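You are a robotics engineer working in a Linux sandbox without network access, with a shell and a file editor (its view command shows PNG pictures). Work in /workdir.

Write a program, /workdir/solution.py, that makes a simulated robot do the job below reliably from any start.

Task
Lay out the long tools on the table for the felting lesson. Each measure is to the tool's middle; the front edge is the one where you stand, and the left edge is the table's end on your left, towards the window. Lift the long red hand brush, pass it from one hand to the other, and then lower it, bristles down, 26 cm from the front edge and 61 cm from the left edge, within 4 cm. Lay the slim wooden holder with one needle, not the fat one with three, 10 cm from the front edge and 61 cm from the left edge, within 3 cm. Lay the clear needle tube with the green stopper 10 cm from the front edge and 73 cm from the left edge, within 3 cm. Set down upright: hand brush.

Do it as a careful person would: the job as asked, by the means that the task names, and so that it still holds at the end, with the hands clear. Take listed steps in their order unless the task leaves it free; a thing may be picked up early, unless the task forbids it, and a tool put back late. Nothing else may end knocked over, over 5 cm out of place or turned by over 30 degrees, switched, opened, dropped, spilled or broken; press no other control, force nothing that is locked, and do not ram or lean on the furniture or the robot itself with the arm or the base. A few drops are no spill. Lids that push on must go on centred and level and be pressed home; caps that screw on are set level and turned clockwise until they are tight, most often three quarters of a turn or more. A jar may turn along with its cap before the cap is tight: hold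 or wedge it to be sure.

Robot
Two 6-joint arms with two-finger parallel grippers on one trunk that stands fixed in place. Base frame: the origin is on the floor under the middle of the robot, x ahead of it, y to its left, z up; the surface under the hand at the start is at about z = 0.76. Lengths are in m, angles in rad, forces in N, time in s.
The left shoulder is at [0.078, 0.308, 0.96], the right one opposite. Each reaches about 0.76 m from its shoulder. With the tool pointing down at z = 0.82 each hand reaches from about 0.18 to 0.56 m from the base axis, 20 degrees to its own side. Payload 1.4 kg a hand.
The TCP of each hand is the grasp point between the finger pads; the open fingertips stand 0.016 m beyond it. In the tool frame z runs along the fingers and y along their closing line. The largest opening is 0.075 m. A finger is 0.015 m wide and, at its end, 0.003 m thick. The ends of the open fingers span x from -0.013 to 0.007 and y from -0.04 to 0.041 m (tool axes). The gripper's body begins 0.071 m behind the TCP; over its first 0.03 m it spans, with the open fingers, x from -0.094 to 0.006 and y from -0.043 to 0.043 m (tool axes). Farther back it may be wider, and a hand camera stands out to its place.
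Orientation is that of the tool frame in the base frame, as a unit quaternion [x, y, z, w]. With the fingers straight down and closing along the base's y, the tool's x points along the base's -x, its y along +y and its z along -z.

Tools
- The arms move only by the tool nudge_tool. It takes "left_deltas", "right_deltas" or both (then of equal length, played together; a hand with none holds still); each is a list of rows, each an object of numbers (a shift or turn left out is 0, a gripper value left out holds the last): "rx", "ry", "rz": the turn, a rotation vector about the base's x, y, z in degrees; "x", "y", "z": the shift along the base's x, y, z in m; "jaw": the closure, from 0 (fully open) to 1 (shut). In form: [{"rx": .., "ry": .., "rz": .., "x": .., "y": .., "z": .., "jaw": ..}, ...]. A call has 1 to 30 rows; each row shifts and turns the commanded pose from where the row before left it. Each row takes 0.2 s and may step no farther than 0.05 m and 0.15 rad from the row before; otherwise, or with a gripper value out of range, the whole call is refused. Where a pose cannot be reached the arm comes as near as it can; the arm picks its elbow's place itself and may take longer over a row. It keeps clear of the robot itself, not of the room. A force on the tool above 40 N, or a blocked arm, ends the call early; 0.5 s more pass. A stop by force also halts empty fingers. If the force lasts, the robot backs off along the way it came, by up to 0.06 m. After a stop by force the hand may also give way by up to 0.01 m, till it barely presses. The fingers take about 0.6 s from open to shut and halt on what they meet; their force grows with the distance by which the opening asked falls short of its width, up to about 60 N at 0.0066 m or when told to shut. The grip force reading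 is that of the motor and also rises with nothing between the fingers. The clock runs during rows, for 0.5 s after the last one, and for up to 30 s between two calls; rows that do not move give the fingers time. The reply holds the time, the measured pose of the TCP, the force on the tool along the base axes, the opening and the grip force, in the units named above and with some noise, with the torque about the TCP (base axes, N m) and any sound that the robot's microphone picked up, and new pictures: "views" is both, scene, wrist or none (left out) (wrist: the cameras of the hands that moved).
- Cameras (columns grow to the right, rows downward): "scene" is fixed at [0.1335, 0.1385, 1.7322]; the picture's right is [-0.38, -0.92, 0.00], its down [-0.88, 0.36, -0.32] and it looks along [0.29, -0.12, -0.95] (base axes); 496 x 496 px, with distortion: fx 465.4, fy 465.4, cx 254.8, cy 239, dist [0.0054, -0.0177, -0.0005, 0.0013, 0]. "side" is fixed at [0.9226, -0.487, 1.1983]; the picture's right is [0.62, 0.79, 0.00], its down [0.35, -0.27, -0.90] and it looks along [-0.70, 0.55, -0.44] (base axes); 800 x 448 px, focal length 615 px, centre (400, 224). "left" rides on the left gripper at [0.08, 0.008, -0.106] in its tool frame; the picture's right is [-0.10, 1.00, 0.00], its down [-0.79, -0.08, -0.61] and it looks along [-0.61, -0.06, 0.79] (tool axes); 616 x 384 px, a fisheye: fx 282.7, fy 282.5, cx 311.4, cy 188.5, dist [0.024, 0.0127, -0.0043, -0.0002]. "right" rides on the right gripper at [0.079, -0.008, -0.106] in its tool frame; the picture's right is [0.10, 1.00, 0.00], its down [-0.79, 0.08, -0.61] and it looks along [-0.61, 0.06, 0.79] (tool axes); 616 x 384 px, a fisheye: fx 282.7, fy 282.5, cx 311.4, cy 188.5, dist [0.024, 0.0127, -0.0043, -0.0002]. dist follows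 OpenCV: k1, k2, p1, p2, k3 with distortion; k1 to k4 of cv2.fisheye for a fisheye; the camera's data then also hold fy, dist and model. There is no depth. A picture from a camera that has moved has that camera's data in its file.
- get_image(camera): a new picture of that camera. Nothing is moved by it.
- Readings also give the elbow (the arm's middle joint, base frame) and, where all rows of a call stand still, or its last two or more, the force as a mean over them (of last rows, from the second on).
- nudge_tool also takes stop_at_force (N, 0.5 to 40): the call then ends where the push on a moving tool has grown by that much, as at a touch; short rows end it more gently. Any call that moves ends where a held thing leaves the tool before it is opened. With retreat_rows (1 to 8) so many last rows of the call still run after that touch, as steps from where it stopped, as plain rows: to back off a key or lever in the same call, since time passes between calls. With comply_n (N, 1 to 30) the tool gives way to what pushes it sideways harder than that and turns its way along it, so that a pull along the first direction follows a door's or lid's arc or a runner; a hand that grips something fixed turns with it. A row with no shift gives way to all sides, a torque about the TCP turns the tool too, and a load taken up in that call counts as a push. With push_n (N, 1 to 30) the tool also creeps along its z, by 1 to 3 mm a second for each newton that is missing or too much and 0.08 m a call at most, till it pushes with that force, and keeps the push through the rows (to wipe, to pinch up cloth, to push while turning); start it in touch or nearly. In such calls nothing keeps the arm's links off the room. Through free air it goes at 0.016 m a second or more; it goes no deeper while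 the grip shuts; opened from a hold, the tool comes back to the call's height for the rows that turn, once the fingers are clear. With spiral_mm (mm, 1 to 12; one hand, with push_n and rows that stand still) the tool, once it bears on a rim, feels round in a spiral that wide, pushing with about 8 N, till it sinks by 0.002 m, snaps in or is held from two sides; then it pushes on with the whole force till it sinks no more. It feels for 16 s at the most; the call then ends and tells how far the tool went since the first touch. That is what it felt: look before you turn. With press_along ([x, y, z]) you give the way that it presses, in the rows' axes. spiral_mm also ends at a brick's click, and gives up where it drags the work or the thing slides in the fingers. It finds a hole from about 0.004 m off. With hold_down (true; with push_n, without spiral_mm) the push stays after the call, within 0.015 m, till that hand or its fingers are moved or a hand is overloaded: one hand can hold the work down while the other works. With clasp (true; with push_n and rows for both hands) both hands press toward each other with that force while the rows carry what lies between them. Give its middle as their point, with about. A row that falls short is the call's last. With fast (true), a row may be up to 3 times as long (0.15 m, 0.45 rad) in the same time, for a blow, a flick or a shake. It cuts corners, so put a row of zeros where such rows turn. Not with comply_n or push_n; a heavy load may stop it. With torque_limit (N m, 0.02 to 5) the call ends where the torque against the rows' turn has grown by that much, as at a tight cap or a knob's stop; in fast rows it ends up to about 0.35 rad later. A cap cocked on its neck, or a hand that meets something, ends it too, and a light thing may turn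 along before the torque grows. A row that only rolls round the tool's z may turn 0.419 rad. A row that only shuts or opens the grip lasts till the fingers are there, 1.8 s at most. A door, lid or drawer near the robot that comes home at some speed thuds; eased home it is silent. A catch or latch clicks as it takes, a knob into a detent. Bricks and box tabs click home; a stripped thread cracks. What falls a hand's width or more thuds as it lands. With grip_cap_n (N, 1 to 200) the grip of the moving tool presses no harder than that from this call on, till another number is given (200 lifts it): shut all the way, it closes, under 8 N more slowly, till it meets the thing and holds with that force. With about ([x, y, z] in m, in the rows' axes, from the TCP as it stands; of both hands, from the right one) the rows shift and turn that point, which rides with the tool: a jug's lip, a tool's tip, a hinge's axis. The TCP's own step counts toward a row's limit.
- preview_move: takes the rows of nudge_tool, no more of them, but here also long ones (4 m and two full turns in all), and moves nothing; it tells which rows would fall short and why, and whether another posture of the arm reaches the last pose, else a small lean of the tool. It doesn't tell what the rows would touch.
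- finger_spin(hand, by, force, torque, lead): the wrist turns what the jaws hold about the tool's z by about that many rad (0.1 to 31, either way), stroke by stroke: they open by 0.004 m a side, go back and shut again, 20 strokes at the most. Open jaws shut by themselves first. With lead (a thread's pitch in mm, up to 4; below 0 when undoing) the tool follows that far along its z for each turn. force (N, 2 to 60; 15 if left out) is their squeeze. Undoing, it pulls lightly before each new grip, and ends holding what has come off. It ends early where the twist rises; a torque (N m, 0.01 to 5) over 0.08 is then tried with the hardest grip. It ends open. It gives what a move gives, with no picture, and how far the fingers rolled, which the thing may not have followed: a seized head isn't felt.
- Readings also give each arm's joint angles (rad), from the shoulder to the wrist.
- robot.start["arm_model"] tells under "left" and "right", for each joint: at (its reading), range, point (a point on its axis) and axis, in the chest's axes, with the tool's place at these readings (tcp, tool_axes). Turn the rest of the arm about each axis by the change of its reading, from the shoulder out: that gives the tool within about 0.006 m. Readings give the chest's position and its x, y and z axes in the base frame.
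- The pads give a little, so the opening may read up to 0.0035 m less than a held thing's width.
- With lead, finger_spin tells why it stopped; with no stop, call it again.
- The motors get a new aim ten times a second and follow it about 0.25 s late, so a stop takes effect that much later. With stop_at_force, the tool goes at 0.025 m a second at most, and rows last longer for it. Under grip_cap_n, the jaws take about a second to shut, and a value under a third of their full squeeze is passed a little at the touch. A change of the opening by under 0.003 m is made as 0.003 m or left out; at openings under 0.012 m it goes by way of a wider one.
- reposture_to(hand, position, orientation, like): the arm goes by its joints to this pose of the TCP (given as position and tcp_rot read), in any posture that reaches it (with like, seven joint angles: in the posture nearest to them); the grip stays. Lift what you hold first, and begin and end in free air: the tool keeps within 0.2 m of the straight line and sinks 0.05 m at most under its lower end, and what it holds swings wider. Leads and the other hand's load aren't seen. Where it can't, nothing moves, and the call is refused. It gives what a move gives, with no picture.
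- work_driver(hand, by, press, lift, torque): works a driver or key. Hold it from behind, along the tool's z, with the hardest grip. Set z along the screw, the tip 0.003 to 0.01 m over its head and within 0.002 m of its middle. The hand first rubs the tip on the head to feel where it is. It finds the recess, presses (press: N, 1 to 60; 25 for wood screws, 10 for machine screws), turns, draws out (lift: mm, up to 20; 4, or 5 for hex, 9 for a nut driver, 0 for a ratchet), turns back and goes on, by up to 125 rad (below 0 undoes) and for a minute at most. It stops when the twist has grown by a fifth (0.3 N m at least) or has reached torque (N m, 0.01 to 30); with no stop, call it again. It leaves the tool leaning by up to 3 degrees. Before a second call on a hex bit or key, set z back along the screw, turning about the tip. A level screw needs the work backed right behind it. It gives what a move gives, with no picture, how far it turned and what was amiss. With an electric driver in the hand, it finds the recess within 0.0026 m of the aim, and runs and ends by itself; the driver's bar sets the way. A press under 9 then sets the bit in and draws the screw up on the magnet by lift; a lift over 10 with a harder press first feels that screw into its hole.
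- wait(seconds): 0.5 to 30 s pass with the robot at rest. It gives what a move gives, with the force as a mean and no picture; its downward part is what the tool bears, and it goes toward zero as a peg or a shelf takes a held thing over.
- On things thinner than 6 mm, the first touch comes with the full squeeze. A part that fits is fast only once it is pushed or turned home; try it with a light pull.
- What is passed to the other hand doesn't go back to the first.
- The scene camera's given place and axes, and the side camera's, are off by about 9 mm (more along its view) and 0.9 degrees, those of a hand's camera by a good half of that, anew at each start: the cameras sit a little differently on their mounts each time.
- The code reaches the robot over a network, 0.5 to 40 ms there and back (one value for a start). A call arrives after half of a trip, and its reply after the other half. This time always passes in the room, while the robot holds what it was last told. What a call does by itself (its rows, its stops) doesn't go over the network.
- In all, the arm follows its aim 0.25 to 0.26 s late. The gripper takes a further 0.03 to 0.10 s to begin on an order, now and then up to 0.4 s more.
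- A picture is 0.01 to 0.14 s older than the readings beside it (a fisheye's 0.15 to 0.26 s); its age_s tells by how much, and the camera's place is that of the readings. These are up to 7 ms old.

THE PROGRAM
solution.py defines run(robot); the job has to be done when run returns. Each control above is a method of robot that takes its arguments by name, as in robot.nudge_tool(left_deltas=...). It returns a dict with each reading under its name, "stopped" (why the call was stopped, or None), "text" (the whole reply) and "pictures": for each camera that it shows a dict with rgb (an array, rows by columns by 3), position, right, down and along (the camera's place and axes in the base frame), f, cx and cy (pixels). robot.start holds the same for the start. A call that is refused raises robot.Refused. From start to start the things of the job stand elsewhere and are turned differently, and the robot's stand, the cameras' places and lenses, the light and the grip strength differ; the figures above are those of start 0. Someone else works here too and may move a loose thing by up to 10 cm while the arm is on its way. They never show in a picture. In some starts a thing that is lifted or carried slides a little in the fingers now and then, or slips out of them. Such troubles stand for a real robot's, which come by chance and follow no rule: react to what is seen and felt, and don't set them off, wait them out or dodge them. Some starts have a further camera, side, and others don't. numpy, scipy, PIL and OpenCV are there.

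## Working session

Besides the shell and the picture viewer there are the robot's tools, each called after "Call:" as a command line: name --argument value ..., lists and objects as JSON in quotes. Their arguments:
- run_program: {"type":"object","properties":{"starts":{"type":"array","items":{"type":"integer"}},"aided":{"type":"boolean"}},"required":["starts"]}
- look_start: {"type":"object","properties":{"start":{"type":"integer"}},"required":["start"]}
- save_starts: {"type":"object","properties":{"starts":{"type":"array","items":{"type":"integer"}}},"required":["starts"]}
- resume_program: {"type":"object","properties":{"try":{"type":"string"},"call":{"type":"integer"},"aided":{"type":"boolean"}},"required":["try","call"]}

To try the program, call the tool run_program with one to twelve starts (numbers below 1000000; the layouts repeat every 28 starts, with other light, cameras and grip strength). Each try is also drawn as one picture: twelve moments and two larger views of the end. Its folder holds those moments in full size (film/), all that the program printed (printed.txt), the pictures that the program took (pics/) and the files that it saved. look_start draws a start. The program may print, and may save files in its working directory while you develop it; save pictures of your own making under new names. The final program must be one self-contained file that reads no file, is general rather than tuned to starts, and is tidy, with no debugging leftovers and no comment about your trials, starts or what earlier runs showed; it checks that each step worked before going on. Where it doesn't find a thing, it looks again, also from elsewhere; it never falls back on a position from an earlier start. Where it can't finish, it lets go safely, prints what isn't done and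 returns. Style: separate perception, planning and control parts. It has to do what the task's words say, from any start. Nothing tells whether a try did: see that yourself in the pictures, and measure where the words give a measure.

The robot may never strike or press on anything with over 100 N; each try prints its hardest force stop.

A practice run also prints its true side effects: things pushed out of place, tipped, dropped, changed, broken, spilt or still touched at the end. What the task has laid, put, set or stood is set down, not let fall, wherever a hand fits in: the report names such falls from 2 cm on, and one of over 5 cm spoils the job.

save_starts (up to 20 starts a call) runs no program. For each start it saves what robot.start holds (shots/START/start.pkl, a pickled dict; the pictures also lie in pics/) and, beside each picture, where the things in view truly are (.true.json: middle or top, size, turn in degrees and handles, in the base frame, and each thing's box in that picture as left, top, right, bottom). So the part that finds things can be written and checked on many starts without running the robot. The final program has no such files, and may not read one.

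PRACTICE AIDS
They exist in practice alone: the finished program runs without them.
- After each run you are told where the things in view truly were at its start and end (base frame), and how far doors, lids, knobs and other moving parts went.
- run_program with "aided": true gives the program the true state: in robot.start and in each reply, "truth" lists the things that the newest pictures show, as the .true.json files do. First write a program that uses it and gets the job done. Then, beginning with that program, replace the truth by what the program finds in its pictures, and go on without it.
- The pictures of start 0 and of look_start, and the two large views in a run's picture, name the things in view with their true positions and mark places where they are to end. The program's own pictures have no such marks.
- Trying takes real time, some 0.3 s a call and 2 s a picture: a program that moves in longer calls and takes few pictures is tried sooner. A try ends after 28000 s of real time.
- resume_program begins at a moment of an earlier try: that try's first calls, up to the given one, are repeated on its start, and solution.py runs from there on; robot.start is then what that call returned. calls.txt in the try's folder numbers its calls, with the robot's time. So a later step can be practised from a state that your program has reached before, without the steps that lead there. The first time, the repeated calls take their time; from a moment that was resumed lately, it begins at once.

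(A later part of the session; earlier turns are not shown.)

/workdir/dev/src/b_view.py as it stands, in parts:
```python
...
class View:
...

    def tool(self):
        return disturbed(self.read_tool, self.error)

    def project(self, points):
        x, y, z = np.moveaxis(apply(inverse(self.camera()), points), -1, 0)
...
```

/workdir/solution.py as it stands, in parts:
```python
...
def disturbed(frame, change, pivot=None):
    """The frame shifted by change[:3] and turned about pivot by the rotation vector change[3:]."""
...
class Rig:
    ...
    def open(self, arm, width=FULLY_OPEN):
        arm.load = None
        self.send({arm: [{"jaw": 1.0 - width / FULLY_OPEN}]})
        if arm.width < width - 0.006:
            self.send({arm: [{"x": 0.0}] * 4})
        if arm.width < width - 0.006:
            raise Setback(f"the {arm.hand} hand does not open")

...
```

```bash
cd /workdir; sed -n 880,1300p solution.py
```

```text
            brush = self.places.get(BRUSH)
            is_brush = brush is not None and BRUSH.distance(brush, ray).min() < 0.005
            if place[0, 3] < FARTHEST_REACH and not is_brush:
                moved = gap(self.places.get(tool, place), place)[0]
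                yield place, sharpness / (1.0 + (moved / 0.15) ** 2)

    def grip_on_brush(self, arm, views):
        """The pose of a hand in the frame of the brush that it holds, or None if unclear."""
        hand = arm.pose()
        brush = BrushFinder(views).in_hand(arm.load_pose(), hand[:3, 3])
        return None if brush is None else inverse(brush) @ hand


# ==================================================================================================
# Planning: the arms' reach
# ==================================================================================================

STRAIGHTEST_ELBOW = 0.5  # a straighter arm sags and shakes
WRIST_MARGIN = 0.35  # near the ends of the fifth joint the wrist has to swing round
LOWEST_WRIST = TABLE_Z + 0.05
TRUNK_EDGE = np.array([0.215, 0.0, 0.96])  # the wrist stays ahead of this or above it


class Kinematics:
    """One arm's joints, solved for many tool poses at a time."""

    def __init__(self, start, hand):
        model = start["arm_model"][hand]
        chest = pose(start["chest position"])
        chest[:3, :3] = np.array(start["chest axes"]).T
        self.used = np.flatnonzero(np.linalg.norm(model["axis"], axis=1) > 0.5)
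        self.home = np.array(model["at"])[self.used]
        self.limits = np.array(model["range"])[self.used]
        self.points = apply(chest, np.array(model["point"])[self.used])
        axes = np.array(model["axis"])[self.used] @ chest[:3, :3].T
        self.axes = axes / np.linalg.norm(axes, axis=1, keepdims=True)
        tool = pose(model["tcp"])
        tool[:3, :3] = Rotation.from_matrix(np.array(model["tool_axes"]).T).as_matrix()
        self.tool = chest @ tool
        self.shoulder = self.points[0]

    def forward(self, angles):
        """The tool poses, and the joints' points and axes, for rows of joint angles."""
        frames = np.tile(np.eye(4), (len(angles), 1, 1))
        points, axes = [], []
        for point, axis, turn in zip(self.points, self.axes, (angles - self.home).T):
            points.append(frames[:, :3, :3] @ point + frames[:, :3, 3])
            axes.append(frames[:, :3, :3] @ axis)
            joint = np.tile(np.eye(4), (len(angles), 1, 1))
            joint[:, :3, :3] = Rotation.from_rotvec(np.outer(turn, axis)).as_matrix()
            joint[:, :3, 3] = point - joint[:, :3, :3] @ point
            frames = frames @ joint
        return frames @ self.tool, np.stack(points, 1), np.stack(axes, 1)

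    def solve(self, targets):
        """Joint angles for the poses, and the least room that they leave (below 0: no reach)."""
        targets = np.reshape(targets, (-1, 4, 4))
        angles = np.tile(self.home, (len(targets), 1))
        for _ in range(25):
            tools, points, axes = self.forward(angles)
            turns = targets[:, :3, :3] @ tools[:, :3, :3].transpose(0, 2, 1)
            misses = np.hstack([targets[:, :3, 3] - tools[:, :3, 3],
                                0.2 * Rotation.from_matrix(turns).as_rotvec()])
            rates = np.concatenate([np.cross(axes, tools[:, None, :3, 3] - points), 0.2 * axes], 2)
            normal = rates @ rates.transpose(0, 2, 1) + 1e-4 * np.eye(6)
            steps = np.linalg.solve(normal, rates @ misses[:, :, None])[:, :, 0]
            angles += np.clip(steps, -0.4, 0.4)
            angles[:, :-1] = np.clip(angles[:, :-1], *self.limits[:-1].T)
        angles[:, -1] = np.radians(wrapped(np.degrees(angles[:, -1])))
        miss = np.linalg.norm(misses, axis=1)
        return angles, np.where(miss < 0.001, self.room_at(angles, points[:, 3:]), -1.0 - miss)

    def room_at(self, angles, wrists):
        """The least of the margins of the joints, and of the wrist from the table and the trunk."""
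        margins = np.minimum(angles - self.limits[:, 0], self.limits[:, 1] - angles)
        return np.min([margins.min(1),
                       margins[:, 4] - WRIST_MARGIN,
                       0.4 * (angles[:, 2] - STRAIGHTEST_ELBOW),
                       10.0 * (wrists[..., 2].min(1) - LOWEST_WRIST),
                       10.0 * (wrists - TRUNK_EDGE)[..., ::2].max(2).min(1)], axis=0)

    def room(self, targets):
        return self.solve(targets)[1]

    def path(self, start, end, pace=1.0):
        """Poses, one for each row, on an eased line between the joint angles of two poses."""
        first, last = self.solve([start, end])[0]

        def poses_at(shares):
            return self.forward(first + np.outer(shares, last - first))[0]

        steps = [gap(*pair) for pair in itertools.pairwise(poses_at(np.linspace(0.0, 1.0, 9)))]
        rows = 8.0 * np.max(np.divide(steps, (0.028, 5.0))) / pace
        phases = np.linspace(0.0, np.pi, int(rows + np.sqrt(rows)) + 2)[1:]
        return list(poses_at((1.0 - np.cos(phases)) / 2))


# ==================================================================================================
# Planning: routes, grips and rests
# ==================================================================================================

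FULLY_OPEN = 0.075
STAND_OFFS = (0.09, 0.045)  # how far back from a grip the hand stops to look
TRANSIT_Z = TABLE_Z + 0.15
LOW_LIFT, HIGH_LIFT, HIGHEST_LIFT = 0.04, 0.10, 0.14
PASSING_LEANS = (22.0, 29.0, 36.0)  # degrees by which two hands on the brush lean apart
TRUNK_FRONT = 0.15
WORK_DEPTH = 0.34  # the strip along the front edge in which the brush may wait
REGRIP, DEAD_END, IMPOSSIBLE = 50.0, 400.0, 1000.0  # costs

# Pairs of poses (left, right) from which the hands overlook the table. They rest at the first.
STANDS = (
    (tool_pose((0.27, 0.46, 1.0), 0.0, 2.0), tool_pose((0.27, -0.40, 1.0), 0.0, 2.0)),
    (tool_pose((0.39, 0.54, 1.0), 0.0, 10.0), tool_pose((0.41, -0.22, 1.0), 0.0, 10.0)),
    (tool_pose((0.36, 0.22, 1.02), 0.0, 12.0), tool_pose((0.28, -0.06, 1.0), 0.0, 5.0)),
    (tool_pose((0.36, 0.42, 0.98), 45.0, 12.0), tool_pose((0.36, -0.34, 0.98), 60.0, 12.0)),
    (tool_pose((0.36, 0.16, 0.98), -60.0, 12.0), tool_pose((0.36, -0.20, 0.98), -45.0, 12.0)),
)

# The gripper's body with its camera, and the end of one finger, in the tool frame.
HAND_BODY = np.vstack([lattice((-0.094, -0.045, -0.10), (0.006, 0.045, -0.071), 0.025),
                       lattice((0.02, -0.025, -0.13), (0.10, 0.025, -0.09), 0.025)])
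FINGER = lattice((-0.008, -0.002, -0.02), (0.007, 0.002, 0.016))


def hand_parts(opening):
    """Points on the gripper's body, followed by points on its open fingers."""
    half = (0.0, opening / 2, 0.0)
    return np.vstack([HAND_BODY, FINGER - half, FINGER + half])


def opening_for(tool, grip):
    """How wide the fingers are opened to come down on a grip, and to leave it."""
    thickness = 2 * tool.radius
    if tool is BRUSH and abs(grip[2, 1]) > 0.7:
        return FULLY_OPEN
    if tool is BRUSH:
        thickness = 0.019 if grip[0, 3] < 0.0 else np.abs(grip[1:3, 1]) @ (0.035, 0.058)
    return min(thickness + 0.027, FULLY_OPEN)


def is_level(hands):
    """Whether hands point sideways rather than down."""
    return hands[..., 2, 2] > -0.6


def backed(hands, distance):
    return hands @ pose((0.0, 0.0, -distance))


def drawn_back(hands):
    """Where open hands are free of what they held. A level one has a finger underneath it."""
    level = is_level(hands)[..., None, None]
    return np.where(level, backed(hands, 0.07), backed(hands, STAND_OFFS[-1]))


def within_reach(arm, goal):
    """A pose in the air, drawn towards the shoulder as far as the arm needs."""
    inward = -pose(yaw=arm.bearing(goal))[:3, 0]
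    choices = [shifted(goal, pull * inward) for pull in np.arange(0.0, 0.15, 0.005)]
    room = arm.kinematics.room([arm.reading_for(choice) for choice in choices])
    return choices[np.argmax(np.minimum(room, 0.06))]


def raised(arm, hand, height):
    """A hand's pose brought up to a height, if it is lower."""
    return within_reach(arm, shifted(hand, max(height - hand[2, 3], 0.0) * UP))


def transit(arm, goal):
    """A route for an empty hand that stays above everything on the table."""
    start = arm.pose()
    distance, angle = gap(start, goal)
    if distance < 0.08 and angle < 20.0:
        return [goal]
    height = TRANSIT_Z + (0.1 if is_level(start) else 0.0)
    return [raised(arm, end, height) for end in (start, goal) if end[2, 3] < height - 0.02] + [goal]


class Options:
    """Poses to choose from, each with the cost of choosing it."""

    def __init__(self, pairs):
        self.poses, self.costs = map(np.array, zip(*pairs))

    @classmethod
    def only(cls, frame):
        return cls([(frame, 0.0)])

    def __add__(self, other):
        return Options([*zip(self.poses, self.costs), *zip(other.poses, other.costs)])


def rod_grips(tool):
    """Grips from above on a thin tool, with the fingertips' lower corner on the table."""
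    grips = []
    for lean, heading, slide in itertools.product((10, 17, 24, 31, 38), (0.0, 180.0),
                                                  (-0.003, -0.022, 0.016)):
        angle = np.radians(lean)
        height = 0.016 * np.cos(angle) + 0.007 * np.sin(angle) - tool.radius
        grips.append((tool_pose((slide, 0.0, height), heading, lean),
                      3.0 * angle + 100.0 * abs(slide + 0.003)))
    return Options(grips)


def brush_grips(points, headings, leans, roll=0.0, cost=0.0):
    """Grips at points of the brush, the first of them best, from above or from a roll around it."""
    return Options((pose(point, roll=roll) @ tool_pose((0.0, 0.0, 0.0), heading, lean),
                    cost + abs(lean - 20.0) / 10.0 + 100.0 * abs(point[0] - points[0][0]))
                   for point, heading, lean in itertools.product(points, headings, leans))


def end_grips(leans):
    """The grips on the standing brush's head and those on its handle, each facing the other end."""
    return (brush_grips([(0.075, 0.0, 0.053)], [180.0], leans),
            brush_grips([(-0.055, 0.0, 0.064)], [0.0], leans))


def grips_on(tool, place):
    """The ways in which one hand can take a tool, as poses of the hand in the tool's frame."""
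    if tool is not BRUSH:
        return rod_grips(tool)
    headings, leans = (0.0, 180.0), (10, 22, 34)
    if is_upright(place):
        head, handle = end_grips(leans)
        others = [(x, 0.0, 0.053 if x > 0.0 else 0.064)
                  for x in (0.02, 0.075, -0.055, 0.12, -0.095)]
        return head + handle + brush_grips(others, headings, leans, cost=8.0)
    if place[2, 2] < -0.7:  # on its back
        return brush_grips([(x, 0.0, 0.02) for x in (0.045, 0.005, 0.11)], headings, leans, 180.0)
    # On its side. The handle is taken facing the head, so that the bristles do not blind the
    # hand's camera while it stands the brush up.
    side = np.sign(place[2, 1])
    handle = [(x, 0.003 * side, 0.062) for x in (-0.04, -0.075)]
    across = [(x, 0.005 * side, 0.029) for x in (0.045, 0.005, 0.11)]
    return (brush_grips(handle, [0.0], leans, -90.0 * side)
            + brush_grips(across, headings, leans, -90.0 * side, cost=8.0))


@dataclass
class Handover:
    """Which hand takes the brush how, and the brush's pose in the air where they meet."""

    giver: "Arm"
    giver_grip: np.ndarray
    meeting: np.ndarray
    taker: "Arm"
    taker_grip: np.ndarray


class Planner:
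    """Chooses hands, grips and rests: within the arms' reach, and clear of the other tools."""

    def __init__(self, corner, places):
        self.corner, self.places = corner, places

    def on_table(self, from_front, from_left, heading=0.0, height=0.0):
        return self.corner @ pose((from_front, -from_left, height), heading)

    def miss(self, tool):
        """How far a tool is from its spot, as a share of what is allowed."""
        off = self.places[tool][:2, 3] - self.on_table(*tool.spot)[:2, 3]
        return np.linalg.norm(off) / tool.tolerance

    def rests_at_spot(self, tool):
        """The brush is best laid along the front edge; the thin tools point away from it."""
        front, left = tool.spot
        height = 0.0 if tool is BRUSH else tool.radius
        rests = []
        for heading, short in itertools.product(range(-180, 180, 10), (0.0, 0.01)):
            off_edge = abs(abs(heading) - 90.0)
            skew = {BRUSH: 1.5 * off_edge, HOLDER: abs(heading), TUBE: 90.0 - off_edge}[tool] / 30.0
            rests.append((self.on_table(front - short, left, heading, height),
                          min(skew ** 2, 5.0 + skew) + 400.0 * short))
        return Options(rests)

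    def rests_nearby(self, roll, step):
        """Poses near the front edge in which the brush, rolled by so much, touches the table."""
        rolled = pose(roll=roll) @ pose(-BRUSH_PIVOT)
        height = -apply(rolled, BRUSH_HEAD_CORNERS)[:, 2].min()
        spots = itertools.product(np.arange(0.14, 0.30, step), np.arange(0.46, 0.77, step),
                                  range(0, 360, 20))
        return Options((self.on_table(front, left, heading, height) @ rolled, 0.0)
                       for front, left, heading in spots
                       if front + 0.15 * abs(np.cos(np.radians(heading))) < WORK_DEPTH)

    @functools.cache
    def interim_rests(self, arm, passed):
        """Where the brush can wait for a new grip, each at the cost of going on from there.

        It is best stood up; else it is laid on its side, or so that it tips onto its side.
        """
        def onward(starts, grips, ends):
            costs = self.moving_costs(arm, BRUSH, starts, grips, ends).min(1)
            return REGRIP + np.minimum(costs, DEAD_END)

        standing, final = self.rests_nearby(0.0, 0.05), self.rests_at_spot(BRUSH)
        head, handle = end_grips(PASSING_LEANS)
        standing.costs = onward(standing, head + handle, final)
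        rests = standing
        for side in (1.0, -1.0):
            lying, tipping = (self.rests_nearby(roll * side, 0.1) for roll in (90.0, 120.0))
            lying.costs = onward(lying, grips_on(BRUSH, lying.poses[0]),
                                 standing + final if passed else standing)
            tipping.costs = REGRIP + lying.costs
            rests = rests + lying + tipping
        return rests

    def rests_for(self, arm, tool, passed):
        """The kinds of rest for a tool, the best first. The brush is passed before it is laid."""
        if tool is not BRUSH or passed:
            yield self.rests_at_spot(tool)
        if tool is BRUSH:
            yield self.interim_rests(arm, passed)

    def clearance(self, tool, points):
        """The least distance of each set of points from the tools other than this one."""
        distances = [other.distance(place, points).min(-1)
                     for other, place in self.places.items() if other is not tool]
        return np.min(distances + [np.ones(points.shape[:-2])], axis=0)

    def holding_costs(self, arm, tool, places, grips):
        """The cost of holding a tool at each place (rows) with each grip (columns)."""
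        hands = places.poses[:, None] @ grips.poses[None]
        parts = np.array([hand_parts(opening_for(tool, grip)) for grip in grips.poses])
        points = parts @ hands[..., :3, :3].swapaxes(-1, -2) + hands[..., None, :3, 3]
        heights = points[..., 2] - TABLE_Z
        usable = ((heights[..., :len(HAND_BODY)].min(-1) > 0.014) & (heights.min(-1) > -0.004)
                  & (points[..., 0].min(-1) > TRUNK_FRONT) & (hands[..., 2, 2] < 0.03))
        room = np.full(usable.shape, -1.0)
        if usable.any():
            readings = np.array([arm.reading_for(hand) for hand in hands[usable]])
            room[usable] = np.minimum(arm.kinematics.room(readings),
                                      arm.kinematics.room(drawn_back(readings)))
        bulk = np.array([apply(place, lattice(*tool.box)) for place in places.poses])
        clearance = np.minimum(self.clearance(tool, points), self.clearance(tool, bulk)[:, None])
        strain = np.where(room > 0.0, 10.0 * np.maximum(1.0 - room / 0.2, 0.0) ** 2, IMPOSSIBLE)
        crowding = 20.0 * np.maximum(1.0 - clearance / 0.02, 0.0) ** 2 + 80.0 * (clearance < 0.002)
        crossing = 15.0 * np.maximum(-arm.side * hands[..., 1, 3] - 0.08, 0.0)
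        twisting = 5.0 * np.maximum(hands[..., 0, 0], 0.0) + 3.0 * hands[..., 2, 1] ** 2
        return places.costs[:, None] + strain + crowding + crossing + twisting

    def moving_costs(self, arm, tool, starts, grips, ends):
        """The cost of moving a tool from each start (rows) with each grip (columns) to an end."""
        return (self.holding_costs(arm, tool, starts, grips) + grips.costs
                + self.holding_costs(arm, tool, ends, grips).min(0))

    def plan_move(self, arms, tool, owner, taker):
        """The hand and the grip with which to move a tool. Its owner, if any, comes first."""
        here, grips = Options.only(self.places[tool]), grips_on(tool, self.places[tool])
        for team, limit in ([owner] if owner else arms, DEAD_END), (arms, IMPOSSIBLE):
            costs = np.array([np.min([self.moving_costs(arm, tool, here, grips, rests)[0]
                                      for rests in self.rests_for(arm, tool, arm is taker)], axis=0)
                              for arm in team])
            if costs.min() < limit:
                row, column = np.unravel_index(np.argmin(costs), costs.shape)
                return team[row], grips.poses[column]
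        raise Failure(f"the {tool.name} is out of reach")

    def plan_rest(self, arm, passed):
        """The rest that is best for what a hand holds, with the grip as it is now."""
        for rests in self.rests_for(arm, arm.load, passed):
            costs = self.holding_costs(arm, arm.load, rests, Options.only(arm.grip))[:, 0]
            if costs.min() < IMPOSSIBLE:
                return rests.poses[np.argmin(costs)]
        raise Setback(f"the {arm.load.name} cannot be set down with this grip")

    def meetings(self, heading):
        """Poses in the air, between the arms, at which the brush may change hands."""
        choices = itertools.product((0.18, 0.14, 0.10), (0.56, 0.61, 0.66), (0, -15, 15))
        return Options((self.on_table(front, left, heading + skew, HIGH_LIFT),
                        40.0 * (0.18 - front) + abs(skew) / 15.0) for front, left, skew in choices)

    def plan_handover(self, pairs):
        """The best way to take the standing brush to its spot by a giver and a taker, or None."""
        here, rests = Options.only(self.places[BRUSH]), self.rests_at_spot(BRUSH)
        head, handle = end_grips(PASSING_LEANS)
        best, least = None, IMPOSSIBLE
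        for (giver, taker), (given, taken, heading) in itertools.product(
                pairs, ((head, handle, 90.0), (handle, head, -90.0))):
            meetings = self.meetings(giver.side * heading)
            giving = self.moving_costs(giver, BRUSH, meetings, given, here)
            taking = self.moving_costs(taker, BRUSH, meetings, taken, rests)
            costs = giving.min(1) + taking.min(1) - meetings.costs
            row = np.argmin(costs)
            if costs[row] < least:
                least = costs[row]
                best = Handover(giver, given.poses[giving[row].argmin()], meetings.poses[row],
                                taker, taken.poses[taking[row].argmin()])
        return best

    def plan_lift(self, arm, rest):
        """The least height above its rest at which a load clears the table and the other tools."""
        parts = np.vstack([HAND_BODY, apply(inverse(arm.grip), lattice(*arm.load.box))])
        goal = rest @ arm.grip
        for lift in (HIGH_LIFT,) if arm.load is BRUSH else (LOW_LIFT, HIGH_LIFT):
            start, end = (arm.reading_for(raised(arm, hand, goal[2, 3] + lift))
                          for hand in (arm.pose(), goal))
            swept = np.array([apply(disturbed(hand, arm.error(hand)), parts)
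                              for hand in arm.kinematics.path(start, end)])
            if (self.clearance(arm.load, swept).min() > 0.015
                    and swept[..., 2].min() > TABLE_Z + lift / 3):
                return lift
        return HIGHEST_LIFT


# ==================================================================================================
# Control
# ==================================================================================================

ROW_KEYS = ("x", "y", "z", "rx", "ry", "rz")


class Arm:
    """What one arm was told, what it reads, how far that is from the truth, and what it holds."""

    def __init__(self, start, hand):
        self.hand = hand
        self.side = 1.0 if hand == "left" else -1.0
        self.berth = STANDS[0][HANDS.index(hand)]
        self.kinematics = Kinematics(start, hand)
```

```bash
cd /workdir; sed -n 1300,1750p solution.py
```

```text
        self.kinematics = Kinematics(start, hand)
        self.read = self.command = self.reading_in(start)
        self.width = start[f"{hand}_width"]
        self.first_angles = [float(angle) for angle in start[f"{hand}_joint angles"]]
        self.bias = np.zeros((2, 3))  # the readings' error, in axes that swing with the arm
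        self.load = None
        self.grip = None  # the hand's pose in the frame of its load

    def reading_in(self, reply):
        read = pose(reply[f"{self.hand}_position"])
        read[:3, :3] = Rotation.from_quat(reply[f"{self.hand}_tcp_rot"]).as_matrix()
        return read

    def note(self, reply):
        self.read, self.width = self.reading_in(reply), reply[f"{self.hand}_width"]

    def bearing(self, frame):
        return heading_of(frame[:3, 3] - self.kinematics.shoulder)

    def error(self, frame=None):
        swing = pose(yaw=self.bearing(self.read if frame is None else frame))[:3, :3]
        return (self.bias @ swing.T).ravel()

    def calibrate(self, view):
        if view.registered:
            self.bias = view.error.reshape(2, 3) @ pose(yaw=self.bearing(view.read_tool))[:3, :3]

    def pose(self):
        return disturbed(self.read, self.error())

    def reading_for(self, goal):
        return disturbed(goal, -self.error(goal))

    def load_pose(self):
        return self.pose() @ inverse(self.grip)


class Rig:
    """Moves the arms and fingers, and checks after each call that it went as meant."""

    def __init__(self, robot):
        self.robot = robot
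        self.arms = [Arm(robot.start, hand) for hand in HANDS]

    def other(self, arm):
        return self.arms[1 - self.arms.index(arm)]

    def send(self, rows, **options):
        """Plays rows; it is a setback if they are cut short or a load is lost on the way."""
        deltas = {f"{arm.hand}_deltas": rows[arm] for arm in rows}
        try:
            reply = self.robot.nudge_tool(**deltas, **options)
        except self.robot.Refused as refusal:
            for arm in rows:
                arm.command = arm.read
            raise Setback(f"a move was refused: {refusal}") from refusal
        moving = any(row.get(key) for row in itertools.chain(*rows.values()) for key in ROW_KEYS)
        too_far = moving and "out of reach" in reply["text"]
        cut_short = reply["stopped"] or ("out of reach" if too_far else None)
        for arm in self.arms:
            arm.note(reply)
            if cut_short and arm in rows:
                arm.command = arm.read
        for arm in self.arms:
            if arm.load is not None and not arm.load.widths[0] < arm.width < arm.load.widths[1]:
                tool, arm.load = arm.load, None
                if self.other(arm).load is None:
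                    raise Setback(f"the {tool.name} is not in the {arm.hand} hand")
        if cut_short:
            raise Setback(f"a move was cut short: {cut_short}")
        return reply

    def play(self, paths):
        """Leads each arm's command through its poses, one a row."""
        for first in range(0, max(map(len, paths.values())), 30):
            count = min(30, max(map(len, paths.values())) - first)
            rows = {arm: [] for arm in paths}
            for (arm, path), index in itertools.product(paths.items(), range(first, first + count)):
                step = path[min(index, len(path) - 1)]
                change, arm.command = difference(arm.command, step), step
                values = np.concatenate([change[:3], np.degrees(change[3:])])
                rows[arm].append(dict(zip(ROW_KEYS, values.tolist())))
            self.send(rows)

    def move(self, routes):
        """Moves arms, at the same time, through lists of true poses."""
        paths = {}
        for arm, route in routes.items():
            stops = [arm.command, *map(arm.reading_for, route)]
            paths[arm] = [step for start, end in itertools.pairwise(stops)
                          for step in arm.kinematics.path(start, end, 0.7 if arm.load else 1.0)]
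        self.play(paths)

    def roam(self, goals):
        """Takes empty hands to poses in free air, where a hand rests close to its command."""
        self.move({arm: transit(arm, goal) for arm, goal in goals.items()})
        for arm in goals:
            distance, angle = gap(arm.command, arm.read)
            if distance > 0.012 or angle > 2.5:
                arm.command = arm.read

    def withdraw(self, arm):
        """Frees an empty hand that cannot go the planned way: back, up, and then by its joints."""
        for way in [-arm.read[:3, 2]] * 3 + [UP] * 4:
            with contextlib.suppress(Setback):
                self.send({arm: [dict(zip(ROW_KEYS, (0.025 * way).tolist()))]})
        try:
            arm.note(self.robot.reposture_to(
                hand=arm.hand, position=arm.berth[:3, 3].tolist(), like=arm.first_angles,
                orientation=Rotation.from_matrix(arm.berth[:3, :3]).as_quat().tolist()))
        except self.robot.Refused as refusal:
            raise Setback(f"a move was refused: {refusal}") from refusal
        finally:
            arm.command = arm.read

    def correct(self, arm, change):
        """Adds a change to the command, so that the lag of the soft joints is kept."""
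        self.play({arm: arm.kinematics.path(arm.command, disturbed(arm.command, change), 0.5)})

    def settle(self, arm, goal):
        """Brings a hand to a nearby pose by its readings."""
        for _ in range(5):
            distance, angle = gap(arm.pose(), goal)
            if distance < 0.002 and angle < 0.8:
                return
            self.correct(arm, difference(arm.pose(), goal))
        distance, angle = gap(arm.pose(), goal)
        if distance > 0.012 or angle > 6.0:
            raise Setback(f"the {arm.hand} hand does not get where it should")

    def lower(self, arm, goal, patience):
        """Sinks to a pose, or till it is held up; returns the height that is left.

        Close to the pose, so many steps without way count as a touch. Higher up it takes more
        of them, since the joints' friction stalls the hand too.
        """
        self.settle(arm, shifted(goal, 0.02 * UP))
        self.correct(arm, difference(arm.pose(), shifted(goal, 0.007 * UP)))
        stalls = 0
        while (height := arm.pose()[2, 3] - goal[2, 3]) > 0.0007:
            if stalls >= (patience if height < 0.004 else 5):
                break
            change = 0.4 * difference(arm.pose(), goal)
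            change[2] = -np.clip(height, 0.002, 0.003)
            self.correct(arm, change)
            stalls = stalls + 1 if height - (arm.pose()[2, 3] - goal[2, 3]) < 0.0007 else 0
        if stalls or arm.load is not None:
            self.relax(arm, goal)
        return arm.pose()[2, 3] - goal[2, 3]

    def relax(self, arm, goal):
        """Leaves the load to the table, so that the arm does not spring when it lets go."""
        slack = arm.reading_for(goal)
        slack[:3, 3] = arm.read[:3, 3]
        self.play({arm: arm.kinematics.path(arm.command, slack, 0.2)})

    def release(self, arm, width):
        """Opens a little at first, so that the fingers steady the load while it settles."""
        self.open(arm, arm.width + 0.005)
        self.open(arm, width)

    def open(self, arm, width=FULLY_OPEN):
        arm.load = None
        self.send({arm: [{"jaw": 1.0 - width / FULLY_OPEN}]})
        if arm.width < width - 0.006:
            self.send({arm: [{"x": 0.0}] * 4})
        if arm.width < width - 0.006:
            raise Setback(f"the {arm.hand} hand does not open")

    def shut(self, arm, tool, grip):
        arm.load, arm.grip = tool, grip
        self.send({arm: [{"jaw": 1.0}, {"x": 0.0}, {"x": 0.0}]}, grip_cap_n=tool.squeeze)
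        if arm.load is None:
            raise Setback(f"the {arm.hand} hand missed the {tool.name}")

    def pictures_from(self, arms):
        return self.send({arm: [{"x": 0.0}] * 2 for arm in arms}, views="wrist")["pictures"]

    def scene_picture(self):
        return self.robot.get_image(camera="scene")["pictures"]["scene"]


# ==================================================================================================
# The job
# ==================================================================================================

ATTEMPTS = 12
AIMED_MISS, ACCEPTED_MISS = 0.35, 0.7  # shares of a tool's tolerance


class Job:
    """The steps of the task, each followed by a check and begun again if it went wrong."""

    def __init__(self, robot):
        self.rig = Rig(robot)
        self.eyes = Eyes(self.rig)
        self.planner = None
        self.giver = None  # the hand that first lifted the brush
        self.taker = None  # the hand that it was passed to
        self.lifted = set()  # the tools that were taken and have not been set down since
        self.undone = list(TOOLS)

    def do(self):
        self.survey()
        for _ in range(3):
            for tool in list(self.undone):
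                self.see_to(tool)
                self.undone.remove(tool)
            self.inspect()
            if not self.undone:
                return
        raise Failure("the tools do not stay in their places")

    # Looking

    def survey(self):
        """Maps the table, measures its edges and finds the tools."""
        for count, stand in enumerate(STANDS, 1):
            self.take_stand(stand)
            self.eyes.collect()
            if count >= 3 and self.eyes.make_map():
                break
        else:
            raise Failure("the table's edges are not to be seen")
        self.planner = Planner(self.eyes.corner, self.eyes.places)
        self.search(TOOLS)

    def search(self, tools):
        """Looks for tools from where the hands are, and then from one stand after another."""
        for stand in (None, *STANDS):
            if stand is not None:
                self.take_stand(stand)
            views = self.eyes.look(self.rig.arms, scene=True)
            tools = [tool for tool in tools if not self.eyes.find(tool, views)]
            if not tools:
                return
        for tool in tools:
            self.eyes.forget(tool)

    def inspect(self):
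        """Looks at all tools with the hands clear, and notes those that are not in place."""
        self.take_stand(STANDS[0])
        self.search(TOOLS)
        self.undone = [tool for tool in TOOLS if not self.is_laid(tool, ACCEPTED_MISS)]

    def is_laid(self, tool, miss):
        if tool not in self.eyes.places or tool in self.lifted:
            return False
        if tool is BRUSH and (self.taker is None or not is_upright(self.eyes.places[BRUSH])):
            return False
        return self.planner.miss(tool) < miss

    def check_grip(self, arm):
        """Measures anew how the brush sits in a hand."""
        grip = self.eyes.grip_on_brush(arm, self.eyes.look(self.rig.arms, scene=True))
        if grip is not None:
            arm.grip = grip

    # Moving the tools

    def see_to(self, tool):
        """Moves a tool till it is seen to be in its place."""
        moves = 0
        for attempt in range(ATTEMPTS):
            with self.recovery():
                if attempt > 0 or tool not in self.eyes.places:
                    self.search([tool])
                if tool not in self.eyes.places:
                    raise Failure(f"the {tool.name} is not to be seen")
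                if self.is_laid(tool, AIMED_MISS if moves < 2 else ACCEPTED_MISS):
                    return
                if tool is BRUSH:
                    self.move_brush()
                else:
                    self.move(tool)
                moves += 1
        raise Failure(f"the {tool.name} could not be laid")

    def move_brush(self):
        """Lifts, passes and lowers the brush; where it cannot be passed, first makes it ready."""
        if self.taker is None and is_upright(self.eyes.places[BRUSH]):
            givers = self.rig.arms if self.giver is None else [self.giver]
            plan = self.planner.plan_handover([(giver, self.rig.other(giver)) for giver in givers])
            if plan is not None:
                self.pick_up(plan.giver, BRUSH, plan.giver_grip)
                self.hand_over(plan)
                self.set_down(plan.taker)
                return
        self.move(BRUSH, self.taker or self.giver)

    def move(self, tool, owner=None):
        """Moves a tool with one hand: with the one whose turn it is, if that can do it."""
        arm, grip = self.planner.plan_move(self.rig.arms, tool, owner, self.taker)
        if tool is BRUSH and arm is not self.taker:
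            self.taker = None
        self.pick_up(arm, tool, grip)
        self.set_down(arm)

    def pick_up(self, arm, tool, grip):
        """Comes down on a tool in stages, looking at each, and shuts the fingers on it."""
        self.park(self.rig.other(arm))
        for stand_off in STAND_OFFS:
            self.aim(arm, tool, grip, stand_off)
        place = self.eyes.places[tool]
        self.rig.open(arm, opening_for(tool, grip))
        if self.rig.lower(arm, place @ grip, patience=2) > 0.008:
            raise Setback(f"the fingers do not get down beside the {tool.name}")
        # The fingers centre the tool along their closing line; any other miss stays in the grip.
        off = (inverse(place) @ arm.pose())[:3, 3] - grip[:3, 3]
        self.rig.shut(arm, tool, shifted(grip, off - (off @ grip[:3, 1]) * grip[:3, 1]))
        self.lifted.add(tool)
        if tool is BRUSH and self.giver is None:
            self.giver = arm

    def aim(self, arm, tool, grip, stand_off):
        """Brings a hand in line with a grip, by what its own camera shows."""
        for _ in range(3):
            before = self.eyes.places[tool]
            self.rig.move({arm: transit(arm, within_reach(arm, backed(before @ grip, stand_off)))})
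            if not self.eyes.find(tool, self.eyes.look([arm])):
                self.eyes.forget(tool)
                raise Setback(f"the {tool.name} is not where it was seen")
            distance, angle = gap(before, self.eyes.places[tool])
            if distance > 0.03 or angle > 20.0:
                raise Setback(f"the {tool.name} lies otherwise than it was seen")
            if distance < 0.012 and angle < 6.0:
                return

    def hand_over(self, plan):
        """Lifts the brush to where the hands meet, and opens the first once the second holds it."""
        giver, taker = plan.giver, plan.taker
        meeting = plan.meeting @ giver.grip
        self.rig.move({giver: [raised(giver, giver.pose(), meeting[2, 3]), meeting]})
        for stand_off in STAND_OFFS:
            goal = backed(giver.load_pose() @ plan.taker_grip, stand_off)
            self.rig.move({taker: [within_reach(taker, goal)]})
            self.check_grip(giver)
        self.rig.settle(taker, giver.load_pose() @ plan.taker_grip)
        try:
            self.rig.shut(taker, BRUSH, plan.taker_grip)
        finally:
            if taker.load is not None:
                self.taker, giver.load = taker, None
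        self.rig.open(giver)
        self.back_off(giver)
        self.check_grip(taker)
        self.park(giver)

    def set_down(self, arm):
        """Carries what a hand holds to its rest, lowers it onto the table and lets go of it."""
        tool = arm.load
        rest = self.planner.plan_rest(arm, self.taker is not None)
        goal = rest @ arm.grip
        height = goal[2, 3] + self.planner.plan_lift(arm, rest)
        above = raised(arm, goal, goal[2, 3] + (0.055 if tool is BRUSH else LOW_LIFT))
        self.rig.move({arm: [raised(arm, arm.pose(), height), raised(arm, goal, height), above]})
        if tool is BRUSH:
            self.check_grip(arm)
            self.rig.lower(arm, shifted(rest @ arm.grip, -0.003 * UP), patience=2)
        else:
            self.eyes.look([arm])  # measures the hand's true pose anew
            self.rig.lower(arm, shifted(goal, 0.0015 * UP), patience=1)
        self.eyes.places[tool] = rest
        self.leave(arm)

    def set_down_here(self, arm):
        """Lowers what a hand holds straight down, as it is, and lets go of it."""
        points = np.vstack([apply(arm.load_pose(), lattice(*arm.load.box)),
                            apply(arm.pose(), hand_parts(arm.width))])
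        self.rig.lower(arm, shifted(arm.pose(), (TABLE_Z - points[:, 2].min()) * UP), patience=2)
        self.eyes.places[arm.load] = arm.load_pose()
        self.leave(arm)

    # Moving the empty hands

    def leave(self, arm):
        self.lifted.discard(arm.load)
        self.rig.release(arm, opening_for(arm.load, arm.grip))
        self.back_off(arm)
        self.rig.open(arm)
        if is_level(arm.pose()):
            self.park(arm)

    def back_off(self, arm):
        route = [drawn_back(arm.pose())]
        if not is_level(arm.pose()):
            route.append(within_reach(arm, backed(arm.pose(), STAND_OFFS[0])))
        self.rig.move({arm: route})

    def take_stand(self, stand):
        with self.recovery():
            self.rig.roam(dict(zip(self.rig.arms, stand)))

    def park(self, arm):
        if gap(arm.pose(), arm.berth)[0] > 0.03:
            self.rig.roam({arm: arm.berth})

    def clear(self, arm):
        if arm.pose()[2, 3] < TRANSIT_Z + 0.04:
            self.rig.open(arm, min(arm.width + 0.01, FULLY_OPEN))
            self.back_off(arm)
        self.rig.open(arm)
        self.park(arm)

    # Recovering

    @contextlib.contextmanager
    def recovery(self):
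        """Ends the steps inside at a setback, with both hands empty and out of the way."""
        try:
            yield
        except Setback as setback:
            print(f"Setback: {setback}.")
            self.let_go()
            if any(arm.load for arm in self.rig.arms):
                raise Failure("a hand cannot set its load down") from setback

    def let_go(self):
        """Takes the empty hands away, and then those that have first to set something down."""
        for arm in sorted(self.rig.arms, key=lambda arm: arm.load is not None):
            for set_down in (self.set_down, self.set_down, self.set_down_here, self.set_down_here):
                if arm.load is not None:
                    self.attempt(set_down, arm)
            if arm.load is None and not self.attempt(self.clear, arm):
                self.attempt(self.rig.withdraw, arm)

    @staticmethod
    def attempt(step, arm):
        """Tells whether a step with a hand went well."""
        try:
            step(arm)
        except Setback as setback:
            print(f"While clearing the {arm.hand} hand: {setback}.")
            return False
        return True


def run(robot):
    job = Job(robot)
    try:
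        job.do()
        print("Done: all three tools were seen in their places.")
    except Failure as failure:
        job.let_go()
        print(f"Stopped: {failure}. Not done: {', '.join(tool.name for tool in job.undone)}.")
```

```bash
cd /workdir/dev; grep -n "\.tool()" -r . --include=*.py | grep -v src_bak | head; cat wrap.py | head -80; cat build.py
cat > unused.py <<'E'
import ast,re,sys,collections
src=open('/workdir/solution.py').read()
t=ast.parse(src)
defs=[]
for n in ast.walk(t):
    if isinstance(n,(ast.FunctionDef,ast.ClassDef)): defs.append(n.name)
for n in t.body:
    if isinstance(n,ast.Assign):
        for x in ast.walk(n.targets[0]):
            if isinstance(x,ast.Name): defs.append(x.id)
    if isinstance(n,(ast.Import,ast.ImportFrom)):
        for a in n.names: defs.append(a.asname or a.name)
loads=collections.Counter()
stores=collections.Counter()
for n in ast.walk(t):
    if isinstance(n,ast.Name) and isinstance(n.ctx,ast.Load): loads[n.id]+=1
    if isinstance(n,ast.Attribute):
        (loads if isinstance(n.ctx,ast.Load) else stores)[n.attr]+=1
print('unused defs',[d for d in defs if not loads[d] and not d.startswith('__')])
print('unused attrs',[d for d in stores if not loads[d]])
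for f in ast.walk(t):
    if isinstance(f,ast.FunctionDef):
        st={x.id for x in ast.walk(f) if isinstance(x,ast.Name) and isinstance(x.ctx,ast.Store)}|{a.arg for a in f.args.args}
        ld={x.id for x in ast.walk(f) if isinstance(x,ast.Name) and isinstance(x.ctx,ast.Load)}
        u=st-ld-{'_','self','cls'}
        if u: print(f.name,u)
E
python unused.py
```

```text
# ---- development wrapper ----
import pickle, time, traceback, sys, warnings
warnings.filterwarnings("ignore",message="Gimbal")
np.set_printoptions(precision=3,suppress=True,linewidth=200)
def _fmt(e): return f"{np.round(e[:3]*1000,1)} {np.round(np.degrees(e[3:]),1)}"
def _show(P):
    h,b,p=Rotation.from_matrix(P[:3,:3]).as_euler('ZXY',degrees=True); return f"{np.round(P[:3,3],3)} h{h:.0f} l{wrapped(180-p):.0f} b{b:.0f}"
def _obj(P):
    h,p,r=Rotation.from_matrix(P[:3,:3]).as_euler('ZYX',degrees=True); return f"{np.round(P[:3,3],3)} y{h:.1f} p{p:.1f} r{r:.1f}"
_S=dict(n=0,t=0,truth={},log=[],job=None,F=np.eye(4))
_out=open('dev.txt','w')
def _p(*a): print(f"[{_S['n']:3d} {_S['t']:6.1f}]",*a,file=_out,flush=True)
_NAMES={BRUSH:'hand brush',HOLDER:'slim wooden needle holder',TUBE:'spare needle tube'}
class _Robot:
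    def __init__(s,r): s.r=r; s.start=r.start; s.Refused=r.Refused; s.note(r.start)
    def resume(s):
        if 'arm_model' in s.start: return
        d=pickle.load(open(f"/workdir/shots/{OPTS['start']}/start.pkl",'rb'))
        rep=s.r.nudge_tool(left_deltas=[{'jaw':0.0}],right_deltas=[{'jaw':0.0}])
        s.start={**d,**rep}
    def note(s,rep):
        for t in rep.get('truth') or []: _S['truth'][t['name']]=dict(t,n=_S['n'])
        _S['t']=rep.get('time',_S['t'])
    def __getattr__(s,name):
        def f(**kw):
            rep=getattr(s.r,name)(**kw); _S['n']+=1; s.note(rep)
            if rep.get('stopped'): _p('STOPPED',rep['stopped'])
            extra=[l for l in rep.get('text','').split('\n') if not l.startswith(('left_','right_','time','chest','left joints','right joints')) and name=='nudge_tool']
            extra=[l for l in extra if not rep.get('pictures') or 'heard' in l]
            if extra: _p('TEXT',extra)
            _S['log'].append((name,kw,{k:v for k,v in rep.items() if k!='pictures'}))
            return rep
        return f
def _truth(tool):
    t=_S['truth'].get(_NAMES[tool])
    if not t: return ''
    return f" TRUE({t['n']}) {np.round(apply(_S['F'],t['centre']),3)} y{t.get('yaw')} t{t.get('tilt')} z{t.get('foot_top_z')}"
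def _wrap(cls,name,before=None,after=None):
    old=getattr(cls,name)
    def new(self,*a,**k):
        if before: before(self,*a,**k)
        r=old(self,*a,**k)
        if after: after(r,self,*a,**k)
        return r
    setattr(cls,name,new)
def _map(r,eyes):
    _p('map',r,None if eyes.corner is None else _obj(eyes.corner),[np.round(m*1000,1) for m in eyes.mounts.values()],_fmt(eyes.scene.error))
    t=_S['truth'].get('craft table')
    if t and r:
        true=pose((t['top'][0]-0.49,t['top'][1]+0.76,0.76)); _S['F']=eyes.corner@inverse(true); _p('  corner error',_fmt(difference(true,eyes.corner)))
    pickle.dump(dict(total=eyes.table.total,weight=eyes.table.weight,on_table=eyes.table.on_table,corner=eyes.corner),open('map.pkl','wb'))
_wrap(Eyes,'make_map',after=_map)
def _look(views,eyes,arms,scene=False):
    for a,v in zip(arms,views): _p('  look',a.hand,_show(a.pose()),'err',_fmt(v.error),getattr(v,'support',None),'' if v.registered else 'UNREGISTERED')
    pickle.dump(dict(places={t.name:p for t,p in eyes.places.items()},truth=dict(_S['truth']),F=_S['F'],views=[dict({k:x for k,x in vars(v).items() if k not in('colours','rgb')},rgb=v.rgb.astype(np.uint8)) for v in views]),open(f"look{_S['n']:03d}.pkl",'wb'))
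_wrap(Eyes,'look',after=_look)
_wrap(Eyes,'find',after=lambda r,e,tool,views:_p('  find',tool.name,_obj(e.places[tool]) if r else 'NONE',_truth(tool)))
def _grip(r,e,arm,views):
    _p('  expected',_obj(arm.load_pose()),'grip',_show(arm.grip))
    if r is None: _p('  grip NONE',_truth(BRUSH))
    else: B=arm.pose()@inverse(r); _p('  measured',_obj(B),'grip',_show(r),'mid',np.round(apply(B,(0,0,0.039)),3),_truth(BRUSH))
_wrap(Eyes,'grip_on_brush',after=_grip)
_wrap(Rig,'settle',after=lambda r,g,arm,goal:_p('  settled',arm.hand,_show(goal),_fmt(difference(goal,arm.pose())),'lag',_fmt(difference(arm.command,arm.read))))
_wrap(Rig,'lower',after=lambda r,g,arm,goal,**k:_p('  lowered',arm.hand,_show(goal),_fmt(difference(goal,arm.pose())),'lag',_fmt(difference(arm.command,arm.read)),_S['log'][-1][2][arm.hand+'_wrist_force']))
_wrap(Rig,'shut',after=lambda r,g,arm,tool,grip:_p('  shut',arm.hand,arm.width,_S['log'][-1][2][arm.hand+'_finger_force'],_show(grip)))
def _moved(r,g,routes):
    for a,route in routes.items():
        d,ang=gap(route[-1],a.pose()); _p('  moved',a.hand,_show(route[-1]),f'{d*1000:.0f}mm {ang:.1f}deg w{a.width}','SHORT' if d>0.015 or ang>3 else '')
_wrap(Rig,'move',after=_moved)
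for _n in ('see_to','inspect','pick_up','hand_over','set_down','let_go'):
    _wrap(Job,_n,before=lambda j,*a,_n=_n:_p(_n.upper(),*[getattr(x,'name',getattr(x,'hand','')) for x in a]))
def _sb(self,*a): Exception.__init__(self,*a); _p('RAISE',type(self).__name__,*a)
Failure.__init__=_sb
def _init(r,j,robot):
    _S['job']=j
    if 'taker' in OPTS: j.taker=j.rig.arms[HANDS.index(OPTS['taker'])]; j.giver=j.rig.other(j.taker)
    if 'only' in OPTS: j.undone=[TOOLS[int(OPTS['only'])]]; j.inspect=lambda:None
_wrap(Job,'__init__',after=_init)
_wrap(Planner,'plan_rest',after=lambda r,p,arm,rests:_p('  rest',_obj(r),'hand',_show(r@arm.grip)))
#FAULTS
import glob, sys
text='\n\n'.join(open(f).read() for f in sorted(glob.glob('/workdir/dev/src/*.py')))
open('/workdir/dev/built.py','w').write(text)
if sys.argv[1]=='final': open('/workdir/solution.py','w').write(text)
else:
    opts=dict(a.split('=') for a in sys.argv[2:])
    open('/workdir/solution.py','w').write(text+f'\nOPTS={opts!r}\n'+open('/workdir/dev/wrap.py').read().replace('#FAULTS',open('/workdir/dev/faults.py').read()))
unused defs ['run']
unused attrs []
```

```bash
cd /workdir/dev; python - <<'E'
p='src/b_view.py'
s=open(p).read()
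old='''    def tool(self):
        return disturbed(self.read_tool, self.error)

'''
assert old in s
open(p,'w').write(s.replace(old,''))
E
cp -r src src_bak4; python build.py dev; python -c "import ast;ast.parse(open('/workdir/solution.py').read())"; cat faults.py; cat brief.py; cat story.py
```

```text
import hashlib
def _install(robot):
    seed=int(hashlib.md5(repr(robot.start['left_position']).encode()).hexdigest(),16)%2**31
    rng=np.random.default_rng(seed+int(OPTS.get('seed',0)))
    kinds=OPTS['fault'].split(',')
    _S['fault']=dict(kind=kinds[rng.integers(len(kinds))],share=rng.uniform(0.15,0.95),done=False); _p('FAULT planned',_S['fault'])
if 'fault' in OPTS:
    _wrap(Job,'__init__',before=lambda j,robot:_install(robot))
    _oldsend=Rig.send
    def _send(self,rows,**o):
        f=_S['fault']; job=_S['job']
        for arm,r in rows.items():
            if f['done'] or arm.load is None or len(r)<8 or job.rig.other(arm).load is not None: continue
            kind={HOLDER:'holder',TUBE:'tube',BRUSH:'taker' if job.taker is not None else 'giver'}[arm.load]
            if kind==f['kind']:
                f['done']=True; k=max(int(f['share']*len(r))-2,1); w=arm.width
                r=[dict(x) for x in r[:k+2]]; r[k]['jaw']=max(0.0,1-(w+0.025)/0.075)
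                _p('FAULT drop',kind,'row',k)
                rep=self.robot.nudge_tool(**{arm.hand+'_deltas':r})
                _p('FAULT at',rep[arm.hand+'_position'])
                if kind in('holder','tube') or True:
                    self.robot.nudge_tool(**{arm.hand+'_deltas':[{'x':0.0}]*3})
                    rep=self.robot.nudge_tool(**{arm.hand+'_deltas':[{'jaw':1.0}]})
                for a in self.arms: a.note(rep)
                arm.command=arm.read
                return _oldsend(self,{arm:[{'x':0.0}]})
        return _oldsend(self,rows,**o)
    Rig.send=_send
    def _corrupt(job,tool,kind,far):
        f=_S['fault']
        if f['done'] or f['kind']!=kind or tool is not TOOLS[int(f['share']*1000)%3]: return
        f['done']=True; rng=np.random.default_rng(int(f['share']*1e6)); a=rng.uniform(0,6.28); r=rng.uniform(0.03,far)
        job.eyes.places[tool]=disturbed(job.eyes.places[tool],np.array([r*np.cos(a),r*np.sin(a),0,0,0,rng.uniform(-.4,.4)])); _p('FAULT drop: moved',kind,tool.name,round(r,3))
    _wrap(Job,'see_to',before=lambda j,tool:_corrupt(j,tool,'moved',0.1))
    _wrap(Job,'aim',after=lambda r,j,arm,tool,grip,so:so<0.05 and _corrupt(j,tool,'late',0.05))
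if 'lay' in OPTS:
    _oldrest=Planner.plan_rest
    def _rest(self,arm,passed):
        if _S.get('laid') or arm.load is not BRUSH: return _oldrest(self,arm,passed)
        _S['laid']=True
        rests=self.rests_nearby(90.0,0.05)+self.rests_nearby(-90.0,0.05)+self.rests_nearby(60.0,0.05)+self.rests_nearby(-60.0,0.05)
        c=self.holding_costs(arm,BRUSH,rests,Options([(arm.grip,0.0)]))[:,0]+30*np.abs(rests.poses[:,0,3]-0.47); _p('LAY',c.min())
        return rests.poses[np.argmin(c)]
    Planner.plan_rest=_rest
import sys,glob,re,os
for d in sorted(glob.glob(f'/workdir/runs/{sys.argv[1]}*')):
    print('==',os.path.basename(d),open(d+'/printed.txt').read().strip().split('\n')[-1])
    for l in open(d+'/dev.txt'):
        if re.search(r'RAISE|STOPPED|TEXT|UNREG|NONE|corner error|SHORT|Trace|Error|FAULT'+('|'+sys.argv[2] if len(sys.argv)>2 else ''),l): print('  ',l.rstrip()[:230])
import sys,glob,re,os
for d in sorted(glob.glob(f'/workdir/runs/{sys.argv[1]}*')):
    print('==',os.path.basename(d)); on=False; n=0
    for l in open(d+'/dev.txt'):
        on|='FAULT drop' in l or len(sys.argv)>3
        if on and re.search(r'RAISE|STOPPED|TEXT|UNREG|NONE|Trace|Error|FAULT|find hand|PICK|HAND_|rest |shut|measured|lowered',l):
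            l=re.sub(r'\s+',' ',l); l=re.sub(r' z\[.*','',l); l=re.sub(r' lag.*','',l); print('  ',l[:170]); n+=1
            if n>int(sys.argv[2]): break
```

```bash
cd /workdir/dev; python build.py final; wc -l ../solution.py; python - <<'E'
import numpy as np
r=np.random.default_rng(7)
for k in range(3):
    L=r.permutation(28); print([int(r.integers(100,35000)*28+l) for l in L])
E
```

```text
1741 ../solution.py
[969209, 458392, 213218, 828617, 159351, 840686, 601368, 114902, 45743, 437438, 37660, 141143, 505957, 950946, 458368, 792799, 899053, 807479, 617658, 434128, 505196, 262981, 488347, 373544, 244666, 973413, 14317, 97787]
[647895, 381611, 587489, 318458, 223324, 149573, 375694, 800532, 394655, 373583, 565066, 959241, 386096, 579336, 432265, 594058, 438346, 626256, 537479, 663835, 937753, 150149, 551637, 433063, 352632, 236882, 53866, 396136]
[629742, 572943, 559504, 62031, 370523, 963710, 404401, 211237, 236840, 699892, 39984, 950109, 859042, 557382, 459859, 746890, 537955, 469104, 317630, 439365, 737009, 56639, 27424, 706758, 366495, 788201, 32476, 889317]
```

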